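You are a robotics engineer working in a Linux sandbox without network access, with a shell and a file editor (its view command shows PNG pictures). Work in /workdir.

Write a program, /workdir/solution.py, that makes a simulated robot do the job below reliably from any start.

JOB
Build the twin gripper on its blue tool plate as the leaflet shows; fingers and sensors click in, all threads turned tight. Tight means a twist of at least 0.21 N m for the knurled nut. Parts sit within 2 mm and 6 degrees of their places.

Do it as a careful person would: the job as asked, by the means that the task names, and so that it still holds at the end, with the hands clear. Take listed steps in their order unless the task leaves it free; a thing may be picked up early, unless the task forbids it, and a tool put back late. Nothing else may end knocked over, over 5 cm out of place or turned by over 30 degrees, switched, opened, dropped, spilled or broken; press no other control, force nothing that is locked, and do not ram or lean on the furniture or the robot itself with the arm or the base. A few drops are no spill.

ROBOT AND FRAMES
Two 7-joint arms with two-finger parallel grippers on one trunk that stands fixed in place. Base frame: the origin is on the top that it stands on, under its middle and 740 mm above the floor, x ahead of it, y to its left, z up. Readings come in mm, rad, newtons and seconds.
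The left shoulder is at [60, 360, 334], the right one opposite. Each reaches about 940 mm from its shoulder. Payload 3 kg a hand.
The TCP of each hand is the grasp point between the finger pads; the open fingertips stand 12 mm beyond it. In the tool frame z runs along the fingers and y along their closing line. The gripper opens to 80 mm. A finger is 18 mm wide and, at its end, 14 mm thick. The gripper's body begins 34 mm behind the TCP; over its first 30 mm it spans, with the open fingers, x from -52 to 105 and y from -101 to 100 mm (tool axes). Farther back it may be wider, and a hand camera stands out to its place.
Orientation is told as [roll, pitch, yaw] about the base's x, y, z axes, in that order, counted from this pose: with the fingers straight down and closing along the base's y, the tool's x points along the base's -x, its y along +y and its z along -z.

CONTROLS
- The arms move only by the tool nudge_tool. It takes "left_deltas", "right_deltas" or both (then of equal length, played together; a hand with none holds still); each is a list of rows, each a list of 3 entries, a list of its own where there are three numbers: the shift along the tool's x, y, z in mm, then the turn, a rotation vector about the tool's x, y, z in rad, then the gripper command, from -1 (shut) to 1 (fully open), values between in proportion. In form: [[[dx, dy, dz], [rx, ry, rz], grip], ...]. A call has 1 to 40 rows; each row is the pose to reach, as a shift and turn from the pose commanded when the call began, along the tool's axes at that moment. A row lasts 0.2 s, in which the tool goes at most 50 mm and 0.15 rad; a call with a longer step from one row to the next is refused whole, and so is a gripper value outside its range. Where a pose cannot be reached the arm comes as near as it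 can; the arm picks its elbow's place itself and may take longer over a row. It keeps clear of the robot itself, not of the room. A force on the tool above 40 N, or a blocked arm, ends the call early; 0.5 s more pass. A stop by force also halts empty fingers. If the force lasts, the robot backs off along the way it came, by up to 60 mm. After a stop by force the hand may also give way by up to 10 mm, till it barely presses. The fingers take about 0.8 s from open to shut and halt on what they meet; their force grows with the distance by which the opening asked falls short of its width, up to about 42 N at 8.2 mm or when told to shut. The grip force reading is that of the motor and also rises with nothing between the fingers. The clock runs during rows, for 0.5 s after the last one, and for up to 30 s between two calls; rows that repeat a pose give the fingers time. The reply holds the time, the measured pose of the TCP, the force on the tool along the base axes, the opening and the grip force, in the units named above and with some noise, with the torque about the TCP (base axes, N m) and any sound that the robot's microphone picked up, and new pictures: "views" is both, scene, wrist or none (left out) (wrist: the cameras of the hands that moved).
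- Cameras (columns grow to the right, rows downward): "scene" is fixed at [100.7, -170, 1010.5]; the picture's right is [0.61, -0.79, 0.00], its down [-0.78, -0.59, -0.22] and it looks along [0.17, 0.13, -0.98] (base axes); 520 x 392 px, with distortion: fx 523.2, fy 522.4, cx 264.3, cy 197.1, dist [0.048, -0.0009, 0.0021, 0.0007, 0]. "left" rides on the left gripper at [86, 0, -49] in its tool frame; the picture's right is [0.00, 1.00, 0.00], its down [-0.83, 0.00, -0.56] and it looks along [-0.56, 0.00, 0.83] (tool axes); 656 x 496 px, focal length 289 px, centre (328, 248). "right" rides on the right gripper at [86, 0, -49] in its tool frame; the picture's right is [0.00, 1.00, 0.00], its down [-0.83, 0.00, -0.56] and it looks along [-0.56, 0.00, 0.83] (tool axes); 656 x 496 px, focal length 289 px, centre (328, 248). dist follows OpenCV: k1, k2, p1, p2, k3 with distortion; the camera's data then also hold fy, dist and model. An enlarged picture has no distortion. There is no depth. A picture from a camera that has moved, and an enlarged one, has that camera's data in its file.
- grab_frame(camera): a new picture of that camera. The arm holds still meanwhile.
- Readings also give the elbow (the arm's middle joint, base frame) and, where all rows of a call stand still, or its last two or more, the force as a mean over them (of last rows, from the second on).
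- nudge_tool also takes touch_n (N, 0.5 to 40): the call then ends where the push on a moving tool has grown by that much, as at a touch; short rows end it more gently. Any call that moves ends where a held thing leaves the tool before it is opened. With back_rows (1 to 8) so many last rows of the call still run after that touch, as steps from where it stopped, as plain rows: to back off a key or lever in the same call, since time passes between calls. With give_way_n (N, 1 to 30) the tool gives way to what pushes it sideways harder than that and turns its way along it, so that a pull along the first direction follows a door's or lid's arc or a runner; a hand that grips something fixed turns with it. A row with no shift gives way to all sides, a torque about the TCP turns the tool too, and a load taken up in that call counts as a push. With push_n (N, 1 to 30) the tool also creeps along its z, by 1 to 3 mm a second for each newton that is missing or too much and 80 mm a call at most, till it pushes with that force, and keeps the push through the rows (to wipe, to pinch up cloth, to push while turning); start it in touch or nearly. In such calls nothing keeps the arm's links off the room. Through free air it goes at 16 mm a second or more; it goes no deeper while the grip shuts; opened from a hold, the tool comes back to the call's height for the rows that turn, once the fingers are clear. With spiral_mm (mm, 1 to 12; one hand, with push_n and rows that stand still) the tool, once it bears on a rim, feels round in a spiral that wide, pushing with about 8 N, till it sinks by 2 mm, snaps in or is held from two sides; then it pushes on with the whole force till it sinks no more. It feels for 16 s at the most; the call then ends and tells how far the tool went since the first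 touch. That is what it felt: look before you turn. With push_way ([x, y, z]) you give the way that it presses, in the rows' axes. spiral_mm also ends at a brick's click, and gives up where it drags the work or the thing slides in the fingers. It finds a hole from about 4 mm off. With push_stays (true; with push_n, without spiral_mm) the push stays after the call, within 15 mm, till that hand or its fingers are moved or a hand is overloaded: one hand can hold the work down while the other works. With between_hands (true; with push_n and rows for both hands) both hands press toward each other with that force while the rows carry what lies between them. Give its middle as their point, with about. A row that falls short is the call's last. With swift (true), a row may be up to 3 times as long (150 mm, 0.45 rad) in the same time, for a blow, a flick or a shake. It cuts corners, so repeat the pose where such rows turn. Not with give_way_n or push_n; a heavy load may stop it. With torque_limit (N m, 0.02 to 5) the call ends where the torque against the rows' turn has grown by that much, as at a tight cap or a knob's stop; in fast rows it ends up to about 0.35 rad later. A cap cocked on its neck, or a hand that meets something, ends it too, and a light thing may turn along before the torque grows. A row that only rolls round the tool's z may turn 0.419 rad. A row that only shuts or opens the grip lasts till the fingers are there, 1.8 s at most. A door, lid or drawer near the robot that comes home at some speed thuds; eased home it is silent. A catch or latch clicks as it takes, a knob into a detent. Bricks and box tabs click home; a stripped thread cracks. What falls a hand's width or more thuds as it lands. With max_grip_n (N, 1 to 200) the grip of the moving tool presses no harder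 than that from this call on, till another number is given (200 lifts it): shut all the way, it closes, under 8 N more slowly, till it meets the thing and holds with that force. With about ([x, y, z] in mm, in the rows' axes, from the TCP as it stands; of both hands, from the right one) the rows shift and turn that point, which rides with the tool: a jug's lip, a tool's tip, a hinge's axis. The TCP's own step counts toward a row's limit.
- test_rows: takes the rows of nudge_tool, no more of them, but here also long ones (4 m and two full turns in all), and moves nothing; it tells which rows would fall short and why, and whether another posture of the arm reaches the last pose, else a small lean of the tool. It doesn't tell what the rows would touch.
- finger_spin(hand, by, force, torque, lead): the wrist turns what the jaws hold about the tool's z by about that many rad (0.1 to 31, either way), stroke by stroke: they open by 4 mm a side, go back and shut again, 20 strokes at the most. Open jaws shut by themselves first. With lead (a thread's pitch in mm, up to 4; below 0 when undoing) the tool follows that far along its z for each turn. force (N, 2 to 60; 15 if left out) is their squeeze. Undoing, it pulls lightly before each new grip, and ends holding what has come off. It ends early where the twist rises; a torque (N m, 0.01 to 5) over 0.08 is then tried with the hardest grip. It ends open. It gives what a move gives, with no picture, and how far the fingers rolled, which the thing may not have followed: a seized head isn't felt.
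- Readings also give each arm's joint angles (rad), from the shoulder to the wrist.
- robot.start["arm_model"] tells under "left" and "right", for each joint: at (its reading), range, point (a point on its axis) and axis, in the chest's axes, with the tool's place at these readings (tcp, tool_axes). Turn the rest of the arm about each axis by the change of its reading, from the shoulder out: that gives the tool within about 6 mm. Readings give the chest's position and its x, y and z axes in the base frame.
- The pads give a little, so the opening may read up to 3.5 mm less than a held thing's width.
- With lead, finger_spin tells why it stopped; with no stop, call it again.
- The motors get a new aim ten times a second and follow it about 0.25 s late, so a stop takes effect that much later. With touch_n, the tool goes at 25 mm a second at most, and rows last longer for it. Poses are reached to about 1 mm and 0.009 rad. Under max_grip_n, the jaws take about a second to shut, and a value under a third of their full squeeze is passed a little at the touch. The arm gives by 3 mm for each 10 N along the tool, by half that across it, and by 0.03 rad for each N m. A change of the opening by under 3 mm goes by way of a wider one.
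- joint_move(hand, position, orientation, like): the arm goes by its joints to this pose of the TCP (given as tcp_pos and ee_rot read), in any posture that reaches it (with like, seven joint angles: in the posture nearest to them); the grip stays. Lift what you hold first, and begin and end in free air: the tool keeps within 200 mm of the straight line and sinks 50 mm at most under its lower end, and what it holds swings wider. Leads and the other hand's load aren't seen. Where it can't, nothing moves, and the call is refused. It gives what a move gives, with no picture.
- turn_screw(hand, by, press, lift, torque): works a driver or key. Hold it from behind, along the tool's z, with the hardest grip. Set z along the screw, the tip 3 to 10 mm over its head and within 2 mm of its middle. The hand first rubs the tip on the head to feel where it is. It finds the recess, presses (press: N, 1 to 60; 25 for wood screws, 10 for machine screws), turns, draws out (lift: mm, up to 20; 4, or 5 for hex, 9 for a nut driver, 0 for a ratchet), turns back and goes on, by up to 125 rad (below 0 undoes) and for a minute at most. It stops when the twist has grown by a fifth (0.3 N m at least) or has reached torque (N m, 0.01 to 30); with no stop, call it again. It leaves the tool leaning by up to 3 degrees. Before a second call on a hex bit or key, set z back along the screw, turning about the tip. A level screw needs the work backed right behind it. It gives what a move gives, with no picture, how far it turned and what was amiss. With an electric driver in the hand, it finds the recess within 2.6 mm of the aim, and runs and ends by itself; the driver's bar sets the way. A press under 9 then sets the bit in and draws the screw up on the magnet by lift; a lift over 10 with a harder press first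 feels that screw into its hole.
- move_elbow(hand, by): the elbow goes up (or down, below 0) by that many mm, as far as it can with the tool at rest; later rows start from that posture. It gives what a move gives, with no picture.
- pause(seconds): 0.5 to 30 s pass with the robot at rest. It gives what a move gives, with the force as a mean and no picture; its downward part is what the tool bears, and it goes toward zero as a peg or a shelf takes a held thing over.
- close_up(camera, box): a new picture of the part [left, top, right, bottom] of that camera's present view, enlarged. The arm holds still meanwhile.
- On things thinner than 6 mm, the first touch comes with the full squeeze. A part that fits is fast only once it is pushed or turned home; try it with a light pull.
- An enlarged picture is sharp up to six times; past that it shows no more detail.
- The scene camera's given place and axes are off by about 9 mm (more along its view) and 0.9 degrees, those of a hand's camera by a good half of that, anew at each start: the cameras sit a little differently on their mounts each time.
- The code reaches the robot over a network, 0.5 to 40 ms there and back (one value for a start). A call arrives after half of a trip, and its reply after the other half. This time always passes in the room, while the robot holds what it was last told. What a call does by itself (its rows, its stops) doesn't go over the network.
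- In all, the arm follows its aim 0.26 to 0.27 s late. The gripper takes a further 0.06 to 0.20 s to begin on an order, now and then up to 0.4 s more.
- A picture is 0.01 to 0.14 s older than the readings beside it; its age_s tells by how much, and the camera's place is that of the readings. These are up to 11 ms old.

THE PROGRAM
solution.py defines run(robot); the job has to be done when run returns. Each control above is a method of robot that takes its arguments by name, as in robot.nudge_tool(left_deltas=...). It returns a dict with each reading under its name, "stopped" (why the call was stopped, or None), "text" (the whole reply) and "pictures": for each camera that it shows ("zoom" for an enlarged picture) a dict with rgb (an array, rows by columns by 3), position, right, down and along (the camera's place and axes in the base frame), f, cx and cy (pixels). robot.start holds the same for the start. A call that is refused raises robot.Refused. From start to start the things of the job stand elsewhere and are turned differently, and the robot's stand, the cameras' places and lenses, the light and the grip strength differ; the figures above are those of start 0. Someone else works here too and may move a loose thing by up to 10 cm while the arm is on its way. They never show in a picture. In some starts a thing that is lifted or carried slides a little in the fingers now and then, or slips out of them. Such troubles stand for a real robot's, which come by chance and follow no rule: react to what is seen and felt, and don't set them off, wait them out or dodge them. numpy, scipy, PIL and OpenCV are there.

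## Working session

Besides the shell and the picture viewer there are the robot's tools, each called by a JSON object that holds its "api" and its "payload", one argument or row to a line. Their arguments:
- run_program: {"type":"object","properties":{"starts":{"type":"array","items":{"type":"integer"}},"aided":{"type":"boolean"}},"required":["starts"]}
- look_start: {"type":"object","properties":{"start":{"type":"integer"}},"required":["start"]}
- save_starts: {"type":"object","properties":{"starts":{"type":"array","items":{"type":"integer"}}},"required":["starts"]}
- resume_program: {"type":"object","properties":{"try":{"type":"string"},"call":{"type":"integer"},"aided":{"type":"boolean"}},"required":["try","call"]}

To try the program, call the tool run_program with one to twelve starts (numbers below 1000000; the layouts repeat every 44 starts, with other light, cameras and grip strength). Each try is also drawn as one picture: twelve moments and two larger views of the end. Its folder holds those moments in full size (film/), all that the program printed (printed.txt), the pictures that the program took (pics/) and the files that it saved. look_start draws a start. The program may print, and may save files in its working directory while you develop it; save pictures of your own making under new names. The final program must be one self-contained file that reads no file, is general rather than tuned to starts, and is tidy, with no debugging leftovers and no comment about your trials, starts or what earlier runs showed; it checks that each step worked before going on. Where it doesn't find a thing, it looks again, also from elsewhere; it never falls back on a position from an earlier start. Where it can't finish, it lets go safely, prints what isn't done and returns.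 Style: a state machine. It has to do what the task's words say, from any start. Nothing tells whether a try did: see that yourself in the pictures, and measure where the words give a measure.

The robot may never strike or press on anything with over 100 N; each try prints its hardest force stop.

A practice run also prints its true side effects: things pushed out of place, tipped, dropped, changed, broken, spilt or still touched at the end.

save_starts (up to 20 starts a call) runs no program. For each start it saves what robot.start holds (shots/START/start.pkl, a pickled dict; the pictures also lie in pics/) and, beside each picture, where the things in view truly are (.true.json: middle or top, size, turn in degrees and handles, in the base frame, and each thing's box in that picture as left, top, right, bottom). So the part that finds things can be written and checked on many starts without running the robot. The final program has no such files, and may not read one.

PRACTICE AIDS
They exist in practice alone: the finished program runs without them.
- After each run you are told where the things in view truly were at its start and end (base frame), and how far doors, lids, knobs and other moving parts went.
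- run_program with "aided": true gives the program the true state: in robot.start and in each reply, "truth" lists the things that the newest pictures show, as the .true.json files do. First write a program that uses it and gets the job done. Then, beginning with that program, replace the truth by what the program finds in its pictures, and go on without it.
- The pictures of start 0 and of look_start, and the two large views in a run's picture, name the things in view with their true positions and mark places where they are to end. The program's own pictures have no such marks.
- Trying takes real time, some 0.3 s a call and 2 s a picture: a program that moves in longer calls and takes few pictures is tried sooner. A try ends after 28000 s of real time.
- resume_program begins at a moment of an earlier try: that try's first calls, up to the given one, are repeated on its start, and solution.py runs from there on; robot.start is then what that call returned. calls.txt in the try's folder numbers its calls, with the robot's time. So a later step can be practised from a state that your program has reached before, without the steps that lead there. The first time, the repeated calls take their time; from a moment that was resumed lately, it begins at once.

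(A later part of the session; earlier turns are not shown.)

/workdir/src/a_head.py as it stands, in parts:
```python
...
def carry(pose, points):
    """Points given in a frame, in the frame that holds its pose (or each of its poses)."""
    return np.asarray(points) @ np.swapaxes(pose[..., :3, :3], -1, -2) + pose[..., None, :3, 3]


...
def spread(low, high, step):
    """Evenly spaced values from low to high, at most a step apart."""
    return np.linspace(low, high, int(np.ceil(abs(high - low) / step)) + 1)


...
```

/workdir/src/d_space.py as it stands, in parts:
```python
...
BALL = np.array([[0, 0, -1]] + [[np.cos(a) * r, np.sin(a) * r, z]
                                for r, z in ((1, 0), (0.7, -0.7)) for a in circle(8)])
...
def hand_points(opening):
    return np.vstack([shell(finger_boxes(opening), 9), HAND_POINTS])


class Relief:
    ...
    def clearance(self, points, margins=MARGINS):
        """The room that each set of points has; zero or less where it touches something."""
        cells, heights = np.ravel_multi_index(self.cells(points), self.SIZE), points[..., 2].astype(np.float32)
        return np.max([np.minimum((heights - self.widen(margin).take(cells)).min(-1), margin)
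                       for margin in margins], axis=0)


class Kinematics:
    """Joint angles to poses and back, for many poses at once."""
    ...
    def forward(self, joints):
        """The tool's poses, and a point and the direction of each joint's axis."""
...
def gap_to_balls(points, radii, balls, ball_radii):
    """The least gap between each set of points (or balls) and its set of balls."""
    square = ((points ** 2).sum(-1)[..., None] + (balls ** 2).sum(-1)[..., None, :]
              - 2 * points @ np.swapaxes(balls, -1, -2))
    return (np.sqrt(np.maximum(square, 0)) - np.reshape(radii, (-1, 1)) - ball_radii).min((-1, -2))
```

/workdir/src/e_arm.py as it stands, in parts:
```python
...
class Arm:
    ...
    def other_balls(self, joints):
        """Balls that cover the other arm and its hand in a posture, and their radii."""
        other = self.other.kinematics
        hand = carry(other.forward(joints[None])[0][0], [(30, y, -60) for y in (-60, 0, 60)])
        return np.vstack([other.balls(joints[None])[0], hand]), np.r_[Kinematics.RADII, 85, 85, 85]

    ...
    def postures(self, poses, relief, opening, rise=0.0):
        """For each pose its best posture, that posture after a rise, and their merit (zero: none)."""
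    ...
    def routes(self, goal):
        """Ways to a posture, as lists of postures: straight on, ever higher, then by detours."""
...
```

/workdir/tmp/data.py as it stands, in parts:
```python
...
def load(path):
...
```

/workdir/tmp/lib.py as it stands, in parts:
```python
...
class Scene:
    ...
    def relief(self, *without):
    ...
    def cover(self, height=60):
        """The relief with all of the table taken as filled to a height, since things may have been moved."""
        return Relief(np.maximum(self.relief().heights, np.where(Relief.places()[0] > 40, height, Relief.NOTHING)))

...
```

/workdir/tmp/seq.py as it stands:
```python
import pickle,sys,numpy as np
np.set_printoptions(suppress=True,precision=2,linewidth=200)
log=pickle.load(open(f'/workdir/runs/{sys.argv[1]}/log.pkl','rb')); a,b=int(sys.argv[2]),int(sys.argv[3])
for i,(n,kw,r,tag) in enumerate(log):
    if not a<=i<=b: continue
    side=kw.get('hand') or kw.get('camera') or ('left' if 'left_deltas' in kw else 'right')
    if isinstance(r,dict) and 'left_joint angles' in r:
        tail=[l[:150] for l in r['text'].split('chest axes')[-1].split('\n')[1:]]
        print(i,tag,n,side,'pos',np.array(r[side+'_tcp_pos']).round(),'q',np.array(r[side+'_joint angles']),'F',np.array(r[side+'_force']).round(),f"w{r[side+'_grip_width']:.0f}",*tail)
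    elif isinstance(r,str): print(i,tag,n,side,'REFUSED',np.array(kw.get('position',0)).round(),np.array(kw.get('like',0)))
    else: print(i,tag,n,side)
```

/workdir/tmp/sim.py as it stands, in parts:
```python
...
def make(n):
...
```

{"api": "run_program", "payload": {
  "starts": [1,3,5,7,9,14,16,21,24,26],
  "aided": true
}}

```text
start 1: the program ran to its end; ended at 1912 s after 593 calls; force stops 0; side effects: none; picture: runs/026_start1/film.png
truly, at the start (base frame, mm): tool plate middle [181.0, -67.0, 14.0], turned -167.0 degrees; centring bush middle [372.0, -26.0, 10.0], turned -81.0 degrees; gripper body middle [434.0, -188.0, 29.0], turned -25.0 degrees; centring bush middle [453.0, -81.0, 10.0], turned -94.0 degrees; gripper body middle [310.0, 202.0, 29.0], turned -179.0 degrees; knurled nut middle [272.0, -276.0, 8.0], turned 65.0 degrees; vee finger middle [213.0, -226.0, 27.0], turned -156.0 degrees; flat finger middle [295.0, -403.0, 27.0], turned -130.0 degrees; sleeve sensor middle [106.0, -196.0, 29.0], turned -134.0 degrees; knurled nut middle [412.0, 5.0, 8.0], turned -74.0 degrees; vee finger middle [224.0, -300.0, 8.0], turned -69.0 degrees; flat finger middle [430.0, -304.0, 27.0], turned 107.0 degrees; sleeve sensor middle [340.0, -216.0, 29.0], turned -121.0 degrees; leaflet middle [620.0, -120.0, 133.0], turned -90.0 degrees
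truly, at the end (base frame, mm): tool plate middle [208.0, -45.0, 14.0], turned 175.0 degrees; gripper body middle [261.0, -35.0, 41.0], turned 176.0 degrees; gripper body middle [157.0, -26.0, 41.0], turned 175.0 degrees; knurled nut middle [160.0, 1.0, 28.0], turned -5.0 degrees; vee finger middle [272.0, -63.0, 88.0], turned 176.0 degrees; flat finger middle [247.0, -61.0, 88.0], turned 176.0 degrees; sleeve sensor middle [153.0, -88.0, 33.0], turned 101.0 degrees; knurled nut middle [264.0, -8.0, 28.0], turned -108.0 degrees; vee finger middle [224.0, -300.0, 8.0], turned -69.0 degrees; flat finger middle [143.0, -52.0, 88.0], turned 175.0 degrees; sleeve sensor middle [256.0, -96.0, 33.0], turned 68.0 degrees; leaflet middle [623.0, 530.0, 133.0], turned -90.0 degrees; guide bridge middle [440.0, 530.0, 19.0], turned -90.0 degrees
filled 11 moves 63 troubles 40 real=2731 cpu=1016

start 3: the program ran to its end; ended at 1700 s after 844 calls; force stops 0; side effects: none; picture: runs/026_start3/film.png
truly, at the start (base frame, mm): tool plate middle [202.0, -199.0, 14.0], turned 100.0 degrees; centring bush middle [460.0, 44.0, 10.0], turned -72.0 degrees; gripper body middle [214.0, -17.0, 29.0], turned 150.0 degrees; centring bush middle [434.0, -24.0, 10.0], turned -1.0 degrees; gripper body middle [378.0, -91.0, 29.0], turned 133.0 degrees; knurled nut middle [220.0, 197.0, 8.0], turned 48.0 degrees; vee finger middle [467.0, -431.0, 27.0], turned 174.0 degrees; flat finger middle [349.0, -384.0, 8.0], turned 3.0 degrees; sleeve sensor middle [392.0, -205.0, 29.0], turned 27.0 degrees; knurled nut middle [289.0, -35.0, 8.0], turned 67.0 degrees; vee finger middle [470.0, -510.0, 27.0], turned -95.0 degrees; flat finger middle [457.0, -224.0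, 27.0], turned 88.0 degrees; sleeve sensor middle [398.0, -317.0, 29.0], turned 30.0 degrees; leaflet middle [624.0, -160.0, 133.0], turned -90.0 degrees
truly, at the end (base frame, mm): tool plate middle [237.0, -192.0, 14.0], turned 96.0 degrees; gripper body middle [258.0, -242.0, 41.0], turned 96.0 degrees; gripper body middle [247.0, -140.0, 41.0], turned 96.0 degrees; knurled nut middle [273.0, -136.0, 28.0], turned 133.0 degrees; vee finger middle [233.0, -258.0, 88.0], turned 96.0 degrees; flat finger middle [218.0, -130.0, 88.0], turned 97.0 degrees; sleeve sensor middle [196.0, -249.0, 33.0], turned 168.0 degrees; knurled nut middle [285.0, -239.0, 28.0], turned -58.0 degrees; vee finger middle [221.0, -155.0, 88.0], turned 97.0 degrees; flat finger middle [230.0, -233.0, 88.0], turned 97.0 degrees; sleeve sensor middle [185.0, -146.0, 33.0], turned 142.0 degrees; leaflet middle [623.0, 530.0, 133.0], turned -90.0 degrees; guide bridge middle [440.0, 530.0, 19.0], turned -90.0 degrees
filled 12 moves 44 troubles 32 real=2551 cpu=822

start 5: the program ran to its end; ended at 1314 s after 701 calls; force stops 0; side effects: none; picture: runs/026_start5/film.png
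truly, at the start (base frame, mm): tool plate middle [425.0, -67.0, 14.0], turned 86.0 degrees; centring bush middle [371.0, 235.0, 10.0], turned -54.0 degrees; gripper body middle [304.0, 205.0, 29.0], turned 158.0 degrees; centring bush middle [273.0, 6.0, 10.0], turned -10.0 degrees; gripper body middle [151.0, 93.0, 29.0], turned 93.0 degrees; knurled nut middle [140.0, -184.0, 8.0], turned -85.0 degrees; vee finger middle [255.0, -299.0, 8.0], turned -73.0 degrees; flat finger middle [260.0, -57.0, 27.0], turned 24.0 degrees; sleeve sensor middle [247.0, -154.0, 29.0], turned -76.0 degrees; knurled nut middle [409.0, 145.0, 8.0], turned -86.0 degrees; vee finger middle [137.0, -253.0, 27.0], turned 60.0 degrees; flat finger middle [387.0, -394.0, 27.0], turned -122.0 degrees; sleeve sensor middle [267.0, -107.0, 29.0], turned -70.0 degrees; leaflet middle [614.0, -64.0, 133.0], turned -89.0 degrees; copper sleeve middle [337.0, 385.0, 39.0], turned 90.0 degrees
truly, at the end (base frame, mm): tool plate middle [426.0, -88.0, 14.0], turned 77.0 degrees; gripper body middle [429.0, -143.0, 41.0], turned 77.0 degrees; gripper body middle [453.0, -42.0, 41.0], turned 77.0 degrees; knurled nut middle [479.0, -47.0, 28.0], turned -30.0 degrees; vee finger middle [400.0, -149.0, 88.0], turned 77.0 degrees; flat finger middle [405.0, -124.0, 88.0], turned 77.0 degrees; sleeve sensor middle [369.0, -129.0, 33.0], turned 32.0 degrees; knurled nut middle [455.0, -149.0, 28.0], turned -98.0 degrees; vee finger middle [424.0, -48.0, 88.0], turned 77.0 degrees; flat finger middle [429.0, -23.0, 88.0], turned 77.0 degrees; sleeve sensor middle [392.0, -27.0, 33.0], turned -8.0 degrees; leaflet middle [623.0, 630.0, 133.0], turned -90.0 degrees; aluminium sleeve middle [337.0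, 425.0, 39.0], turned 90.0 degrees
filled 12 moves 33 troubles 19 real=1722 cpu=205

start 7: the program ran to its end; ended at 222 s after 116 calls; force stops 0; side effects: none; picture: runs/026_start7/film.png
truly, at the start (base frame, mm): tool plate middle [190.0, 154.0, 14.0], turned -18.0 degrees; centring bush middle [364.0, -15.0, 10.0], turned 164.0 degrees; gripper body middle [437.0, 246.0, 29.0], turned 110.0 degrees; centring bush middle [198.0, -170.0, 10.0], turned -179.0 degrees; gripper body middle [204.0, 324.0, 29.0], turned -49.0 degrees; knurled nut middle [208.0, -76.0, 8.0], turned 86.0 degrees; vee finger middle [200.0, -253.0, 8.0], turned -93.0 degrees; flat finger middle [322.0, 73.0, 27.0], turned 52.0 degrees; sleeve sensor middle [273.0, -56.0, 29.0], turned 173.0 degrees; knurled nut middle [420.0, -192.0, 8.0], turned -83.0 degrees; vee finger middle [372.0, -292.0, 27.0], turned -58.0 degrees; flat finger middle [313.0, -392.0, 27.0], turned -36.0 degrees; sleeve sensor middle [402.0, -240.0, 29.0], turned 18.0 degrees; leaflet middle [624.0, -60.0, 133.0], turned -90.0 degrees
truly, at the end (base frame, mm): tool plate middle [190.0, 154.0, 14.0], turned -18.0 degrees; gripper body middle [235.0, 123.0, 41.0], turned -19.0 degrees; centring bush middle [144.0, 182.0, 13.0], turned 132.0 degrees; gripper body middle [204.0, 324.0, 29.0], turned -49.0 degrees; knurled nut middle [208.0, -76.0, 8.0], turned 86.0 degrees; vee finger middle [200.0, -253.0, 8.0], turned -93.0 degrees; flat finger middle [322.0, 73.0, 27.0], turned 52.0 degrees; sleeve sensor middle [273.0, -56.0, 29.0], turned 173.0 degrees; knurled nut middle [420.0, -192.0, 8.0], turned -83.0 degrees; vee finger middle [372.0, -292.0, 27.0], turned -58.0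 degrees; flat finger middle [313.0, -392.0, 27.0], turned -36.0 degrees; sleeve sensor middle [402.0, -240.0, 29.0], turned 18.0 degrees; leaflet middle [624.0, 630.0, 133.0], turned -90.0 degrees; guide bridge middle [440.0, 630.0, 19.0], turned -90.0 degrees; aluminium sleeve middle [337.0, 425.0, 39.0], turned 90.0 degrees
filled 3 moves 4 troubles 0 real=270 cpu=38

start 9: the program ran to its end; ended at 1099 s after 593 calls; force stops 0; side effects: none; picture: runs/026_start9/film.png
truly, at the start (base frame, mm): tool plate middle [426.0, 97.0, 14.0], turned 88.0 degrees; centring bush middle [331.0, 201.0, 10.0], turned -178.0 degrees; gripper body middle [308.0, -103.0, 29.0], turned 12.0 degrees; centring bush middle [168.0, 60.0, 10.0], turned -101.0 degrees; gripper body middle [187.0, 151.0, 29.0], turned -67.0 degrees; knurled nut middle [394.0, -179.0, 8.0], turned 174.0 degrees; vee finger middle [455.0, -114.0, 27.0], turned -117.0 degrees; flat finger middle [221.0, -151.0, 27.0], turned -129.0 degrees; sleeve sensor middle [414.0, -87.0, 29.0], turned 64.0 degrees; knurled nut middle [179.0, -44.0, 8.0], turned -75.0 degrees; vee finger middle [295.0, -382.0, 8.0], turned 173.0 degrees; flat finger middle [515.0, -287.0, 27.0], turned -157.0 degrees; sleeve sensor middle [462.0, -76.0, 29.0], turned 15.0 degrees; leaflet middle [612.0, -47.0, 133.0], turned -92.0 degrees
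truly, at the end (base frame, mm): tool plate middle [423.0, 108.0, 14.0], turned 91.0 degrees; gripper body middle [439.0, 56.0, 41.0], turned 91.0 degrees; gripper body middle [437.0, 161.0, 41.0], turned 91.0 degrees; knurled nut middle [465.0, 57.0, 28.0], turned 57.0 degrees; vee finger middle [412.0, 43.0, 88.0], turned 91.0 degrees; flat finger middle [409.0, 173.0, 88.0], turned 91.0 degrees; sleeve sensor middle [376.0, 55.0, 33.0], turned -85.0 degrees; knurled nut middle [464.0, 160.0, 28.0], turned 63.0 degrees; vee finger middle [410.0, 148.0, 88.0], turned 91.0 degrees; flat finger middle [412.0, 68.0, 88.0], turned 91.0 degrees; sleeve sensor middle [375.0, 159.0, 33.0], turned -15.0 degrees; leaflet middle [623.0, 630.0, 133.0], turned -90.0 degrees
filled 12 moves 27 troubles 17 real=1452 cpu=187

start 14: the program ran to its end; ended at 1522 s after 900 calls; force stops 0; side effects: none; picture: runs/026_start14/film.png
truly, at the start (base frame, mm): tool plate middle [353.0, -53.0, 14.0], turned -133.0 degrees; centring bush middle [539.0, 188.0, 10.0], turned -54.0 degrees; gripper body middle [138.0, -13.0, 29.0], turned 46.0 degrees; centring bush middle [468.0, 163.0, 10.0], turned -99.0 degrees; gripper body middle [159.0, 116.0, 29.0], turned -166.0 degrees; knurled nut middle [464.0, 106.0, 8.0], turned 21.0 degrees; vee finger middle [373.0, -196.0, 8.0], turned 110.0 degrees; flat finger middle [115.0, -220.0, 27.0], turned 134.0 degrees; sleeve sensor middle [125.0, -136.0, 29.0], turned -43.0 degrees; knurled nut middle [366.0, 164.0, 8.0], turned 97.0 degrees; vee finger middle [214.0, -52.0, 27.0], turned -138.0 degrees; flat finger middle [264.0, 95.0, 27.0], turned 152.0 degrees; sleeve sensor middle [170.0, -218.0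, 29.0], turned -147.0 degrees; leaflet middle [618.0, -80.0, 133.0], turned -90.0 degrees
truly, at the end (base frame, mm): tool plate middle [350.0, -63.0, 14.0], turned -131.0 degrees; gripper body middle [304.0, -92.0, 41.0], turned -131.0 degrees; gripper body middle [373.0, -14.0, 41.0], turned -131.0 degrees; knurled nut middle [284.0, -74.0, 28.0], turned -83.0 degrees; vee finger middle [402.0, -22.0, 88.0], turned -132.0 degrees; flat finger middle [316.0, -119.0, 88.0], turned -131.0 degrees; sleeve sensor middle [351.0, -133.0, 33.0], turned 36.0 degrees; knurled nut middle [353.0, 4.0, 28.0], turned 90.0 degrees; vee finger middle [333.0, -100.0, 88.0], turned -132.0 degrees; flat finger middle [385.0, -41.0, 88.0], turned -132.0 degrees; sleeve sensor middle [420.0, -55.0, 33.0], turned 126.0 degrees; leaflet middle [624.0, 630.0, 133.0], turned -90.0 degrees; guide bridge middle [440.0, 630.0, 19.0], turned -90.0 degrees; aluminium sleeve middle [337.0, 425.0, 39.0], turned 90.0 degrees
filled 12 moves 43 troubles 33 real=1918 cpu=218

start 16: the program ran to its end; ended at 986 s after 784 calls; force stops 0; side effects: none; picture: runs/026_start16/film.png
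truly, at the start (base frame, mm): tool plate middle [302.0, -119.0, 14.0], turned 167.0 degrees; centring bush middle [442.0, 13.0, 10.0], turned 150.0 degrees; gripper body middle [342.0, 155.0, 29.0], turned -110.0 degrees; centring bush middle [399.0, 51.0, 10.0], turned -88.0 degrees; gripper body middle [303.0, 22.0, 29.0], turned 25.0 degrees; knurled nut middle [404.0, 260.0, 8.0], turned -95.0 degrees; vee finger middle [234.0, 44.0, 27.0], turned 20.0 degrees; flat finger middle [500.0, -383.0, 27.0], turned 65.0 degrees; sleeve sensor middle [219.0, -328.0, 8.0], turned 101.0 degrees; knurled nut middle [457.0, 136.0, 8.0], turned 103.0 degrees; vee finger middle [237.0, 90.0, 27.0], turned -133.0 degrees; flat finger middle [429.0, -200.0, 27.0], turned 94.0 degrees; sleeve sensor middle [152.0, -182.0, 29.0], turned -55.0 degrees; leaflet middle [607.0, -28.0, 133.0], turned -93.0 degrees
truly, at the end (base frame, mm): tool plate middle [283.0, -120.0, 14.0], turned 170.0 degrees; centring bush middle [229.0, -123.0, 13.0], turned -71.0 degrees; gripper body middle [336.0, -114.0, 41.0], turned 170.0 degrees; gripper body middle [234.0, -97.0, 41.0], turned 171.0 degrees; knurled nut middle [239.0, -70.0, 28.0], turned -161.0 degrees; vee finger middle [234.0, 44.0, 27.0], turned 20.0 degrees; sleeve sensor middle [327.0, -175.0, 33.0], turned -90.0 degrees; knurled nut middle [341.0, -87.0, 28.0], turned -39.0 degrees; vee finger middle [237.0, 90.0, 27.0], turned -133.0 degrees; flat finger middle [429.0, -200.0, 27.0], turned 94.0 degrees; sleeve sensor middle [224.0, -158.0, 33.0], turned 160.0 degrees; leaflet middle [640.0, -26.0, 133.0], turned -87.0 degrees
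filled 8 moves 16 troubles 40 real=1273 cpu=168

start 21: the program ran to its end; ended at 884 s after 456 calls; force stops 0; side effects: none; picture: runs/026_start21/film.png
truly, at the start (base frame, mm): tool plate middle [252.0, -93.0, 14.0], turned -90.0 degrees; centring bush middle [344.0, -104.0, 10.0], turned -173.0 degrees; gripper body middle [122.0, -185.0, 29.0], turned -10.0 degrees; centring bush middle [403.0, -118.0, 10.0], turned 117.0 degrees; gripper body middle [384.0, 190.0, 29.0], turned 94.0 degrees; knurled nut middle [428.0, -57.0, 8.0], turned 93.0 degrees; vee finger middle [405.0, -394.0, 27.0], turned 107.0 degrees; flat finger middle [140.0, -98.0, 27.0], turned 10.0 degrees; sleeve sensor middle [143.0, -222.0, 8.0], turned -33.0 degrees; knurled nut middle [231.0, -238.0, 8.0], turned -109.0 degrees; vee finger middle [187.0, -233.0, 8.0], turned 155.0 degrees; flat finger middle [273.0, -434.0, 27.0], turned 83.0 degrees; sleeve sensor middle [402.0, -189.0, 29.0], turned 86.0 degrees; leaflet middle [574.0, -110.0, 133.0], turned -90.0 degrees
truly, at the end (base frame, mm): tool plate middle [249.0, -83.0, 14.0], turned -97.0 degrees; gripper body middle [228.0, -132.0, 41.0], turned -97.0 degrees; gripper body middle [241.0, -29.0, 41.0], turned -97.0 degrees; knurled nut middle [214.0, -26.0, 28.0], turned 12.0 degrees; vee finger middle [405.0, -394.0, 27.0], turned 107.0 degrees; flat finger middle [140.0, -98.0, 27.0], turned 10.0 degrees; sleeve sensor middle [290.0, -140.0, 33.0], turned 121.0 degrees; knurled nut middle [202.0, -129.0, 28.0], turned 97.0 degrees; vee finger middle [423.0, 236.0, 8.0], turned 30.0 degrees; flat finger middle [273.0, -434.0, 27.0], turned 83.0 degrees; sleeve sensor middle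 [302.0, -36.0, 33.0], turned -71.0 degrees; leaflet middle [573.0, 580.0, 133.0], turned -90.0 degrees
filled 8 moves 20 troubles 40 real=1168 cpu=121

start 24: the program ran to its end; ended at 1343 s after 699 calls; force stops 0; side effects: none; picture: runs/026_start24/film.png
truly, at the start (base frame, mm): tool plate middle [301.0, -46.0, 14.0], turned -85.0 degrees; centring bush middle [366.0, 205.0, 10.0], turned -22.0 degrees; gripper body middle [313.0, 125.0, 29.0], turned 105.0 degrees; centring bush middle [444.0, -37.0, 10.0], turned 76.0 degrees; gripper body middle [115.0, -72.0, 29.0], turned -76.0 degrees; knurled nut middle [431.0, 18.0, 8.0], turned -59.0 degrees; vee finger middle [199.0, -169.0, 27.0], turned 14.0 degrees; flat finger middle [289.0, -381.0, 8.0], turned -6.0 degrees; sleeve sensor middle [400.0, -194.0, 29.0], turned 130.0 degrees; knurled nut middle [415.0, -97.0, 8.0], turned 66.0 degrees; vee finger middle [154.0, -232.0, 27.0], turned 66.0 degrees; flat finger middle [198.0, -71.0, 27.0], turned -164.0 degrees; sleeve sensor middle [223.0, -312.0, 29.0], turned 167.0 degrees; leaflet middle [624.0, -60.0, 133.0], turned -90.0 degrees
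truly, at the end (base frame, mm): tool plate middle [300.0, -38.0, 14.0], turned -87.0 degrees; gripper body middle [283.0, 13.0, 41.0], turned -87.0 degrees; gripper body middle [287.0, -91.0, 41.0], turned -87.0 degrees; knurled nut middle [255.0, 12.0, 28.0], turned 21.0 degrees; vee finger middle [309.0, 27.0, 88.0], turned -88.0 degrees; flat finger middle [310.0, 2.0, 88.0], turned -88.0 degrees; sleeve sensor middle [344.0, 16.0, 33.0], turned -122.0 degrees; knurled nut middle [260.0, -92.0, 28.0], turned -21.0 degrees; vee finger middle [314.0, -77.0, 88.0], turned -87.0 degrees; flat finger middle [315.0, -102.0, 88.0], turned -87.0 degrees; sleeve sensor middle [349.0, -88.0, 33.0], turned 170.0 degrees; leaflet middle [623.0, 630.0, 133.0], turned -90.0 degrees
filled 12 moves 47 troubles 31 real=1689 cpu=244

start 26: the program ran to its end; ended at 993 s after 512 calls; force stops 0; side effects: none; picture: runs/026_start26/film.png
truly, at the start (base frame, mm): tool plate middle [383.0, -84.0, 14.0], turned -154.0 degrees; gripper body middle [201.0, 10.0, 29.0], turned -29.0 degrees; centring bush middle [413.0, -228.0, 10.0], turned 173.0 degrees; gripper body middle [204.0, 166.0, 29.0], turned -49.0 degrees; knurled nut middle [300.0, 168.0, 8.0], turned -102.0 degrees; vee finger middle [323.0, -303.0, 27.0], turned -9.0 degrees; flat finger middle [117.0, -97.0, 27.0], turned -111.0 degrees; sleeve sensor middle [133.0, -231.0, 29.0], turned -38.0 degrees; knurled nut middle [404.0, 128.0, 8.0], turned 2.0 degrees; vee finger middle [231.0, -144.0, 27.0], turned -43.0 degrees; flat finger middle [431.0, -403.0, 27.0], turned -3.0 degrees; sleeve sensor middle [239.0, -291.0, 8.0], turned -178.0 degrees; leaflet middle [611.0, -69.0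, 133.0], turned -88.0 degrees
truly, at the end (base frame, mm): tool plate middle [389.0, -82.0, 14.0], turned -157.0 degrees; gripper body middle [336.0, -89.0, 41.0], turned -157.0 degrees; gripper body middle [431.0, -48.0, 41.0], turned -157.0 degrees; knurled nut middle [420.0, -23.0, 28.0], turned -151.0 degrees; vee finger middle [453.0, -68.0, 88.0], turned -157.0 degrees; flat finger middle [335.0, -119.0, 88.0], turned -156.0 degrees; sleeve sensor middle [360.0, -146.0, 33.0], turned -164.0 degrees; knurled nut middle [325.0, -64.0, 28.0], turned -62.0 degrees; vee finger middle [358.0, -109.0, 88.0], turned -156.0 degrees; flat finger middle [430.0, -78.0, 88.0], turned -157.0 degrees; sleeve sensor middle [456.0, -105.0, 33.0], turned 99.0 degrees; leaflet middle [623.0, 630.0, 133.0], turned -90.0 degrees; guide bridge middle [440.0, 630.0, 19.0], turned -90.0 degrees; aluminium sleeve middle [337.0, 425.0, 39.0], turned 90.0 degrees
filled 12 moves 21 troubles 6 real=1439 cpu=151
```

```bash
cd /workdir/runs; for d in 026_*; do echo $d; grep '!!' $d/log.txt | cut -c1-110 | sort | uniq -c | sort -rn | head -6; done
```

```text
026_start1
     38    !! approach: no free way for the left arm
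      1    !! not done: the vee finger on the right
      1    !! deliver: the knurled nut is not in the fingers
      1    !! approach: no free way for the right arm
026_start14
     20    !! approach: no free way for the left arm
     10    !! insert: the vee finger does not go in
      3    !! approach: no free way for the right arm
026_start16
     36    !! deliver: no free way for the right arm
      4    !! approach: no free way for the right arm
      1    !! not done: the vee finger on the right
      1    !! not done: the vee finger on the left
      1    !! not done: the flat finger on the right
      1    !! not done: the flat finger on the left
026_start21
     31    !! deliver: no free way for the right arm
      5    !! approach: no free way for the left arm
      3    !! approach: no free way for the right arm
      1    !! not done: the vee finger on the right
      1    !! not done: the vee finger on the left
      1    !! not done: the flat finger on the right
026_start24
     18    !! approach: no free way for the left arm
      8    !! approach: no free way for the right arm
      3    !! deliver: stopped (left hand): the held thing left the tool; the commanded pose is now the measured one
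      1    !! set_down: the centring bush is not in the fingers
      1    !! insert: the vee finger does not go in
026_start26
      3    !! approach: no free way for the right arm
      3    !! approach: no free way for the left arm
026_start3
     24    !! approach: no free way for the left arm
      4    !! insert: the vee finger does not go in
      2    !! approach: no free way for the right arm
      1    !! insert: the flat finger does not go in
      1    !! deliver: no free way for the right arm
026_start5
      7    !! approach: no free way for the right arm
      7    !! approach: no free way for the left arm
      3    !! insert: the vee finger does not go in
      1    !! set_down: the centring bush is not in the fingers
      1    !! deliver: the centring bush is not in the fingers
026_start7
      1    !! not done: the vee finger on the right
      1    !! not done: the vee finger on the left
      1    !! not done: the sleeve sensor on the right
      1    !! not done: the sleeve sensor on the left
      1    !! not done: the knurled nut on the right
      1    !! not done: the knurled nut on the left
026_start9
     12    !! approach: no free way for the left arm
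      4    !! insert: the flat finger does not go in
      1    !! approach: no free way for the right arm
```

```bash
cd /workdir/runs; grep -c REFUSED <(python ../tmp/seq.py 026_start26 0 600); python ../tmp/seq.py 026_start26 0 600 | grep REFUSED | head; grep -B4 -A6 '!!' 026_start26/log.txt | cut -c1-220 | head -70
```

```text
12
45 confirm joint_move right REFUSED [ 325. -242.  154.] [ 0.44 -0.3  -0.01  2.89 -0.04  0.81 -3.21]
47 confirm joint_move right REFUSED [ 325. -242.  154.] [ 0.44 -0.3  -0.01  2.89 -0.04  0.81 -3.21]
49 confirm joint_move right REFUSED [ 325. -242.  154.] [ 0.44 -0.3  -0.01  2.89 -0.04  0.81 -3.21]
50 confirm joint_move right REFUSED [ 348. -254.  158.] [ 0.44 -0.28 -0.1   2.86 -0.03  0.78 -3.04]
52 confirm joint_move right REFUSED [ 325. -242.  154.] [ 0.44 -0.3  -0.01  2.89 -0.04  0.81 -3.21]
53 confirm joint_move right REFUSED [ 363. -250.  163.] [ 0.4  -0.3  -0.05  2.88 -0.04  0.69 -3.09]
54 confirm joint_move right REFUSED [ 381. -256.  169.] [ 0.38 -0.3  -0.07  2.87 -0.04  0.64 -3.03]
56 confirm joint_move right REFUSED [ 381. -256.  169.] [ 0.38 -0.3  -0.07  2.87 -0.04  0.64 -3.03]
58 confirm joint_move right REFUSED [ 325. -242.  154.] [ 0.44 -0.3  -0.01  2.89 -0.04  0.81 -3.21]
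59 confirm joint_move right REFUSED [ 366. -259.  189.] [ 0.39 -0.38 -0.08  2.86 -0.05  0.79 -3.17]
      seated centring bush dz -0.38 r=0.69 true [3.0, 22.0] yaw -102.0 off 2
== choose call 97 t=162 real=300 cpu=49
   PLAN left centring bush at [ 191. -123.   10.] up1.0 lean 0 w12 open 25 m0.52 q[ 0.8  0.3  0.5  2.4 -0.3  0.5 -1.6] -> the centring bush on the right m0.42 stroke 0 cpu 2
== approach call 97 t=162 real=302 cpu=50
   !! approach: no free way for the left arm
== recover call 102 t=173 real=308 cpu=51
== choose call 103 t=174 real=308 cpu=51
   PLAN left centring bush at [ 191. -123.   10.] up1.0 lean 0 w12 open 25 m0.36 q[ 0.8  0.3  0.5  2.4 -0.3  0.5  0.5] -> the centring bush on the right m0.42 stroke 0 cpu 2
== approach call 103 t=174 real=311 cpu=52
== grip call 107 t=182 real=316 cpu=53
== deliver call 112 t=190 real=321 cpu=53
--
      seated knurled nut dz -0.20 r=0.83 true [20.0, 36.0] yaw -62.0 off 1
== choose call 298 t=589 real=931 cpu=67
   PLAN left sleeve sensor at [ 133. -232.   29.] up1.0 lean 30 w14 open 27 m0.62 q[ 0.9  0.5  0.6  2.3  0.8  0.1 -1.5] -> the sleeve sensor on the right m0.61 stroke 0 cpu 1
== approach call 298 t=589 real=932 cpu=69
   !! approach: no free way for the left arm
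== recover call 302 t=598 real=939 cpu=69
== choose call 303 t=600 real=940 cpu=69
   PLAN left sleeve sensor at [ 133. -232.   29.] up1.0 lean 15 w14 open 27 m0.59 q[ 1.3  0.4  0.2  2.2  0.3  0.4 -0.9] -> the sleeve sensor on the right m0.61 stroke 0 cpu 2
== approach call 303 t=600 real=942 cpu=71
== grip call 307 t=608 real=948 cpu=71
== deliver call 312 t=616 real=955 cpu=71
--
   mv#339  tool [  0.4  -0.1 -73.7   0.    0.    0.3] F [-0.9 -0.8 -0.5] w71.0 sq0 
== choose call 341 t=689 real=1076 cpu=106
   PLAN right sleeve sensor at [451. 267.   8.] up-0.0 lean 75 w14 open 27 m0.33 q[ 0.9  0.7  0.1  1.7  0.2  0.5 -0.8] -> [314.  54.] m0.74 stroke 0 cpu 13
== approach call 341 t=689 real=1089 cpu=111
   !! approach: no free way for the right arm
== recover call 345 t=702 real=1097 cpu=112
== choose call 346 t=703 real=1097 cpu=112
   PLAN right sleeve sensor at [451. 267.   8.] up-0.0 lean 75 w14 open 27 m0.30 q[ 1.2  0.8 -0.3  1.7  0.7  0.6 -1.1] -> [314.  54.] m0.74 stroke 0 cpu 9
== approach call 346 t=703 real=1107 cpu=117
   !! approach: no free way for the right arm
== recover call 347 t=709 real=1110 cpu=117
== choose call 348 t=710 real=1110 cpu=117
   PLAN right sleeve sensor at [451. 267.   8.] up-0.0 lean 75 w14 open 27 m0.30 q[ 0.5  0.8  0.5  1.7 -0.4  0.5 -0.4] -> [314.  54.] m0.74 stroke 0 cpu 9
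== approach call 348 t=710 real=1120 cpu=122
   !! approach: no free way for the right arm
== recover call 349 t=716 real=1124 cpu=123
== choose call 350 t=718 real=1125 cpu=123
   PLAN left sleeve sensor at [451. 267.   8.] up-0.0 lean 75 w14 open 27 m0.24 q[ 1.7  0.5 -1.2  2.6  0.4  0.5  1.7] -> [346. 128.] m0.74 stroke 0 cpu 11
== approach call 350 t=718 real=1135 cpu=127
== grip call 355 t=730 real=1143 cpu=127
== deliver call 360 t=738 real=1149 cpu=127
--
      seated flat finger dz -1.13 r=0.90 true [61.0, 114.0] yaw -157.0 off 1
== choose call 416 t=826 real=1249 cpu=134
   PLAN left vee finger at [ 323. -304.   26.] up1.0 lean 0 w16 open 29 m0.78 q[ 1.2  0.8  0.   1.5 -0.   0.9 -2.1] -> the vee finger on the right m1.00 stroke 0 cpu 2
== approach call 416 t=826 real=1250 cpu=135
   !! approach: no free way for the left arm
== recover call 421 t=837 real=1257 cpu=136
== choose call 422 t=838 real=1258 cpu=136
   PLAN left vee finger at [ 230. -145.   26.] up1.0 lean 0 w16 open 29 m0.81 q[1.2 0.3 0.  2.3 0.  0.5 0.5] -> the vee finger on the right m0.91 stroke 0 cpu 2
== approach call 422 t=838 real=1261 cpu=137
== grip call 428 t=848 real=1267 cpu=137
== deliver call 433 t=857 real=1273 cpu=137
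```

```bash
cd /workdir/runs; python ../tmp/seq.py 026_start26 96 107 | cut -c1-200;  python ../tmp/seq.py 026_start26 415 427 | cut -c1-200; python - <<'EOF'
import pickle
log=pickle.load(open('026_start26/log.pkl','rb'))
print({r for n,kw,r,t in log if isinstance(r,str)})
EOF
```

```text
96 check grab_frame right
97 approach joint_move right pos [436. -73. 329.] q [ 0.55 -0.22  0.1   2.33  0.03  1.03 -1.65] F [ 0.  0. -0.] w19 head pan, tilt: [-0.188, 1.133]
98 approach joint_move right pos [ 576. -386.  280.] q [ 0.5  -0.   -0.58  2.2   0.11  1.01 -1.23] F [0. 0. 0.] w19 head pan, tilt: [-0.188, 1.133]
99 approach joint_move right pos [ 468. -750.  330.] q [ 0.74  0.18 -1.53  2.08  0.15  0.98 -0.77] F [-0. -1. -0.] w19 head pan, tilt: [-0.188, 1.133]
100 approach joint_move right pos [ 468. -749.  317.] q [ 0.68  0.2  -1.48  2.1   0.17  0.95 -0.78] F [-0. -0. -0.] w19 head pan, tilt: [-0.188, 1.133]
101 approach nudge_tool left pos [467. 750. 317.] q [ 0.69  0.18 -1.48  2.1   0.16  0.94 -0.77] F [0. 1. 0.] w25 head pan, tilt: [-0.188, 1.133]
102 recover pause right pos [ 468. -749.  317.] q [ 0.68  0.2  -1.48  2.1   0.17  0.95 -0.78] F [ 1. -1. -0.] w19 head pan, tilt: [-0.188, 1.133]
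103 approach nudge_tool left pos [467. 750. 317.] q [ 0.69  0.18 -1.48  2.1   0.16  0.94 -0.77] F [ 1. -0.  0.] w25 head pan, tilt: [-0.188, 1.133]
104 approach joint_move left pos [560. 210. 256.] q [ 0.72  0.02 -0.42  2.26 -0.02  0.87 -0.31] F [ 0.  0. -0.] w25 head pan, tilt: [-0.188, 1.133]
105 approach joint_move left pos [ 190. -123.  100.] q [ 0.78  0.33  0.49  2.39 -0.33  0.49  0.5 ] F [-0. -0. -0.] w25 head pan, tilt: [-0.188, 1.133]
106 approach grab_frame left
107 grip nudge_tool left pos [ 191. -123.   75.] q [ 0.81  0.39  0.45  2.37 -0.4   0.44  0.54] F [-0. -1.  1.] w25 head pan, tilt: [-0.188, 1.133]
415 check grab_frame right
416 approach joint_move right pos [431. -75. 330.] q [ 0.25 -0.26  0.39  2.35  0.11  1.03 -2.98] F [-0. -1. -0.] w23 head pan, tilt: [-0.188, 1.133]
417 approach joint_move right pos [ 574. -383.  286.] q [ 0.39 -0.02 -0.47  2.21  0.15  1.   -1.89] F [-0.  0.  0.] w23 head pan, tilt: [-0.188, 1.133]
418 approach joint_move right pos [ 468. -750.  330.] q [ 0.73  0.17 -1.53  2.08  0.14  0.98 -0.76] F [-1.  0. -0.] w23 head pan, tilt: [-0.188, 1.133]
419 approach joint_move right pos [ 468. -749.  317.] q [ 0.68  0.19 -1.47  2.1   0.16  0.95 -0.78] F [-0. -1.  0.] w23 head pan, tilt: [-0.188, 1.133]
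420 approach nudge_tool left pos [468. 749. 317.] q [ 0.68  0.19 -1.47  2.1   0.16  0.95 -0.77] F [ 0.  0. -0.] w29 head pan, tilt: [-0.188, 1.133]
421 recover pause right pos [ 468. -749.  318.] q [ 0.68  0.19 -1.47  2.1   0.16  0.95 -0.78] F [-1. -0.  0.] w23 head pan, tilt: [-0.188, 1.133]
422 approach nudge_tool left pos [468. 749. 317.] q [ 0.68  0.19 -1.47  2.1   0.16  0.95 -0.77] F [ 1. -0.  0.] w29 head pan, tilt: [-0.188, 1.133]
423 approach joint_move left pos [468. 749. 330.] q [ 0.74  0.14 -1.52  2.08  0.1   0.97 -0.73] F [-1.  0. -0.] w29 head pan, tilt: [-0.188, 1.133]
424 approach joint_move left pos [594. 230. 302.] q [ 1.04  0.06 -0.81  2.1   0.05  1.01 -0.11] F [-0. -1. -0.] w29 head pan, tilt: [-0.188, 1.133]
425 approach joint_move left pos [ 233. -147.  330.] q [ 1.44 -0.03 -0.19  2.11 -0.01  1.06  0.51] F [-0.  0. -0.] w29 head pan, tilt: [-0.188, 1.133]
426 approach joint_move left pos [ 233. -147.  113.] q [ 1.25  0.33 -0.01  2.27  0.    0.54  0.5 ] F [ 0. -0. -0.] w29 head pan, tilt: [-0.188, 1.133]
427 approach grab_frame left
{'it found no way there; nothing moved'}
```

```bash
cd /workdir/tmp; cat > r1.py <<'EOF'
from sim import *
arms,S=make('/workdir/runs/026_start26/scene.pkl')
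for a in arms: a.joints=Kinematics.PARKED.copy(); a.width=25
a=arms[0]; goal=np.array([0.8,0.3,0.5,2.4,-0.3,0.5,-1.6]); relief=S.cover()
def parts(a,postures):
    steps = np.vstack([p + (b - p) * spread(0, 1, 0.04 / max(abs(b - p).max(), 0.04))[:, None] for p, b in zip(postures, postures[1:])])
    poses, others = a.kinematics.forward(steps)[0], a.other_balls(a.other.joints)
    hand = carry(poses, hand_points(25))
    balls, radii = a.kinematics.balls(steps), Kinematics.RADII
    trunk, wrist, links = Kinematics.TRUNK, Kinematics.WRIST, slice(Kinematics.TRUNK.stop, None)
    skin = (balls[:, links, None] + radii[links, None, None] * BALL).reshape(len(steps), -1, 3)
    R=dict(hrel=relief.clearance(hand),hoth=gap_to_balls(hand[:, ::3], 0, *others)-11,skin=relief.clearance(skin),loth=gap_to_balls(balls[:, links], radii[links], *others)-22,
      wr=gap_to_balls(balls[:, wrist], radii[wrist], balls[:, trunk], radii[trunk])-11, ht=gap_to_balls(hand, 0, balls[:, trunk], radii[trunk])-11)
    k=min(R,key=lambda k:R[k].min()); i=R[k].argmin()
    return k,R[k].min().round(),i,len(steps),poses[i,:3,3].round(),steps[i]
for i,route in enumerate(a.routes(goal)):
    print(i,len(route),*parts(a,[a.joints]+route))
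    if i>24: break
EOF
python r1.py
```

```text
0 1 hrel -1791.0 22 51 [592. 311. 176.] [ 0.74  0.26 -0.62  2.23 -0.02  0.75 -1.15]
1 2 hrel -1772.0 21 57 [594. 341. 195.] [ 0.72  0.22 -0.67  2.22  0.04  0.8  -1.15]
2 2 hrel -1716.0 21 62 [593. 345. 215.] [ 0.7   0.17 -0.67  2.21  0.09  0.85 -1.17]
3 2 hrel -1680.0 22 68 [592. 337. 240.] [ 0.66  0.11 -0.63  2.2   0.14  0.91 -1.21]
4 3 hrel -1697.0 25 72 [594. 346. 249.] [ 0.69  0.11 -0.68  2.18  0.13  0.93 -1.19]
5 3 hrel -1690.0 24 79 [597. 368. 283.] [ 0.67  0.06 -0.72  2.14  0.18  1.01 -1.2 ]
6 2 hrel -1765.0 28 53 [600. 178. 198.] [ 0.8   0.26 -0.45  2.14 -0.07  0.75 -1.24]
7 4 hrel -1713.0 27 80 [640. 285. 249.] [ 0.78  0.22 -0.64  2.08  0.    0.84 -1.18]
8 2 hrel -1756.0 24 53 [600. 246. 206.] [ 0.83  0.2  -0.6   2.21 -0.07  0.74 -1.23]
9 4 hrel -1708.0 26 81 [615. 313. 253.] [ 0.8   0.13 -0.72  2.17  0.02  0.83 -1.22]
10 2 hrel -1736.0 26 53 [599. 190. 225.] [ 0.86  0.2  -0.54  2.15 -0.01  0.8  -1.13]
11 4 hrel -1713.0 28 80 [615. 229. 247.] [ 0.85  0.18 -0.62  2.12  0.03  0.84 -1.1 ]
12 2 hrel -1745.0 22 53 [597. 328. 219.] [ 0.71  0.16 -0.64  2.22  0.02  0.81 -1.09]
13 4 hrel -1744.0 27 80 [594. 301. 220.] [ 0.73  0.15 -0.6   2.22  0.    0.81 -1.1 ]
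14 2 hrel -1808.0 28 53 [598. 202. 151.] [ 0.76  0.33 -0.44  2.19 -0.08  0.64 -1.25]
15 4 hrel -1733.0 28 80 [638. 305. 228.] [ 0.7   0.24 -0.6   2.11  0.06  0.78 -1.24]
16 2 hrel -1743.0 26 53 [600. 215. 220.] [ 0.81  0.2  -0.53  2.16 -0.06  0.8  -1.21]
17 4 hrel -1667.0 28 80 [613. 271. 297.] [ 0.75  0.07 -0.61  2.1   0.08  0.96 -1.24]
18 2 hrel -1745.0 25 53 [597. 173. 215.] [ 0.9   0.23 -0.55  2.15 -0.    0.78 -1.13]
19 4 hrel -1704.0 28 81 [614. 213. 257.] [ 0.88  0.17 -0.62  2.1   0.07  0.86 -1.11]
20 2 hrel -1790.0 25 53 [601. 175. 166.] [ 0.91  0.34 -0.55  2.17  0.02  0.64 -1.09]
21 4 hrel -1777.0 29 81 [612. 193. 180.] [ 0.9   0.32 -0.59  2.16  0.05  0.66 -1.07]
22 2 hrel -1772.0 27 53 [597. 279. 194.] [ 0.68  0.2  -0.49  2.24 -0.12  0.73 -1.31]
23 4 hrel -1685.0 25 80 [605. 439. 276.] [ 0.59  0.07 -0.73  2.16  0.02  0.9  -1.29]
24 2 hrel -1770.0 29 53 [605. 152. 193.] [ 0.73  0.3  -0.35  2.08 -0.03  0.78 -1.17]
25 4 hrel -1768.0 33 80 [604. 148. 195.] [ 0.74  0.3  -0.36  2.08 -0.03  0.79 -1.17]
```

```bash
cd /workdir/runs; for s in 16 21; do n=$(grep -n 'deliver: no free' 026_start$s/log.txt | head -1 | cut -d: -f1); sed -n "$((n-8)),$((n+10))p" 026_start$s/log.txt | cut -c1-220; done; tail -22 026_start7/log.txt | cut -c1-200 | head -12
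```

```text
== check call 713 t=879 real=1140 cpu=144
      plate d [ 0.2 -0.3] 0.2 r=0.86
      seated sleeve sensor dz -0.58 r=0.85 true [4.0, 62.0] yaw -90.0 off 0
== choose call 714 t=879 real=1141 cpu=144
   PLAN right flat finger at [ 500. -384.   26.] up1.0 lean 0 w16 open 29 m0.83 q[-0.1  0.1  0.   2.6  0.   0.4 -1.1] -> the flat finger on the left m0.65 stroke 0 cpu 5
== approach call 714 t=879 real=1146 cpu=146
== grip call 718 t=889 real=1154 cpu=147
== deliver call 723 t=897 real=1160 cpu=147
   !! deliver: no free way for the right arm
== recover call 724 t=899 real=1164 cpu=148
== choose call 725 t=900 real=1165 cpu=148
== deliver call 725 t=900 real=1165 cpu=148
   !! deliver: no free way for the right arm
== recover call 725 t=900 real=1165 cpu=149
== choose call 726 t=902 real=1166 cpu=149
== deliver call 726 t=902 real=1166 cpu=149
   !! deliver: no free way for the right arm
== recover call 726 t=902 real=1167 cpu=149
== choose call 727 t=903 real=1168 cpu=149
== check call 410 t=793 real=1054 cpu=97
      plate d [ 0.2 -0.2] -0.1 r=0.88
      seated sleeve sensor dz -0.63 r=0.89 true [4.0, 62.0] yaw 121.0 off 1
== choose call 411 t=793 real=1055 cpu=98
   PLAN right vee finger at [ 405. -395.   26.] up1.0 lean 0 w16 open 29 m0.63 q[-0.1 -0.1 -0.   2.9 -0.   0.3  1.2] -> the vee finger on the left m0.91 stroke 0 cpu 2
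== approach call 411 t=793 real=1057 cpu=100
== grip call 415 t=802 real=1063 cpu=101
== deliver call 420 t=810 real=1070 cpu=101
   !! deliver: no free way for the right arm
== recover call 421 t=813 real=1073 cpu=102
== choose call 422 t=814 real=1074 cpu=102
== deliver call 422 t=814 real=1075 cpu=102
   !! deliver: no free way for the right arm
== recover call 422 t=814 real=1077 cpu=103
== choose call 423 t=816 real=1078 cpu=103
== deliver call 423 t=816 real=1078 cpu=103
   !! deliver: no free way for the right arm
== recover call 423 t=816 real=1080 cpu=103
== choose call 424 t=818 real=1081 cpu=103
   mv#105  part-place [-0.8 -0.2 23.8] F [-0.4  0.  -2. ] w46.0 sq40 
      hold [-0.6  0.1 -0.   0.   0.4  0. ] s=0.87 true-est [-0.5 -0.5  0.2] tilt 1
      plate d [ 0.1 -0.2] 0.0 r=0.92
   mv#107  part-place [ 0.7 -0.3 17.6] F [-0.6  0.2 -1.9] w46.0 sq40 
   mv#108 touch18 part-place [0.8 0.2 0.1] F [-0.7 -0.4 -1. ] w46.0 sq40 row 27 (right): touch was asked; the commanded pos
== release call 109 t=207 real=257 cpu=34
   mv#109  part-place [0.8 0.2 0.1] F [0.3 0.8 0.3] w52.7 sq0 
   mv#110  tool [  0.8   1.1 -54.2   0.1  -0.2   0.2] F [ 0.8 -0.3  0.6] w52.7 sq0 
== check call 111 t=210 real=259 cpu=34
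      plate d [-0.   0.2] 0.0 r=0.91
      seated gripper body dz 0.21 r=0.85 true [12.0, 70.0] yaw -19.0 off 1
== choose call 112 t=210 real=260 cpu=34
```

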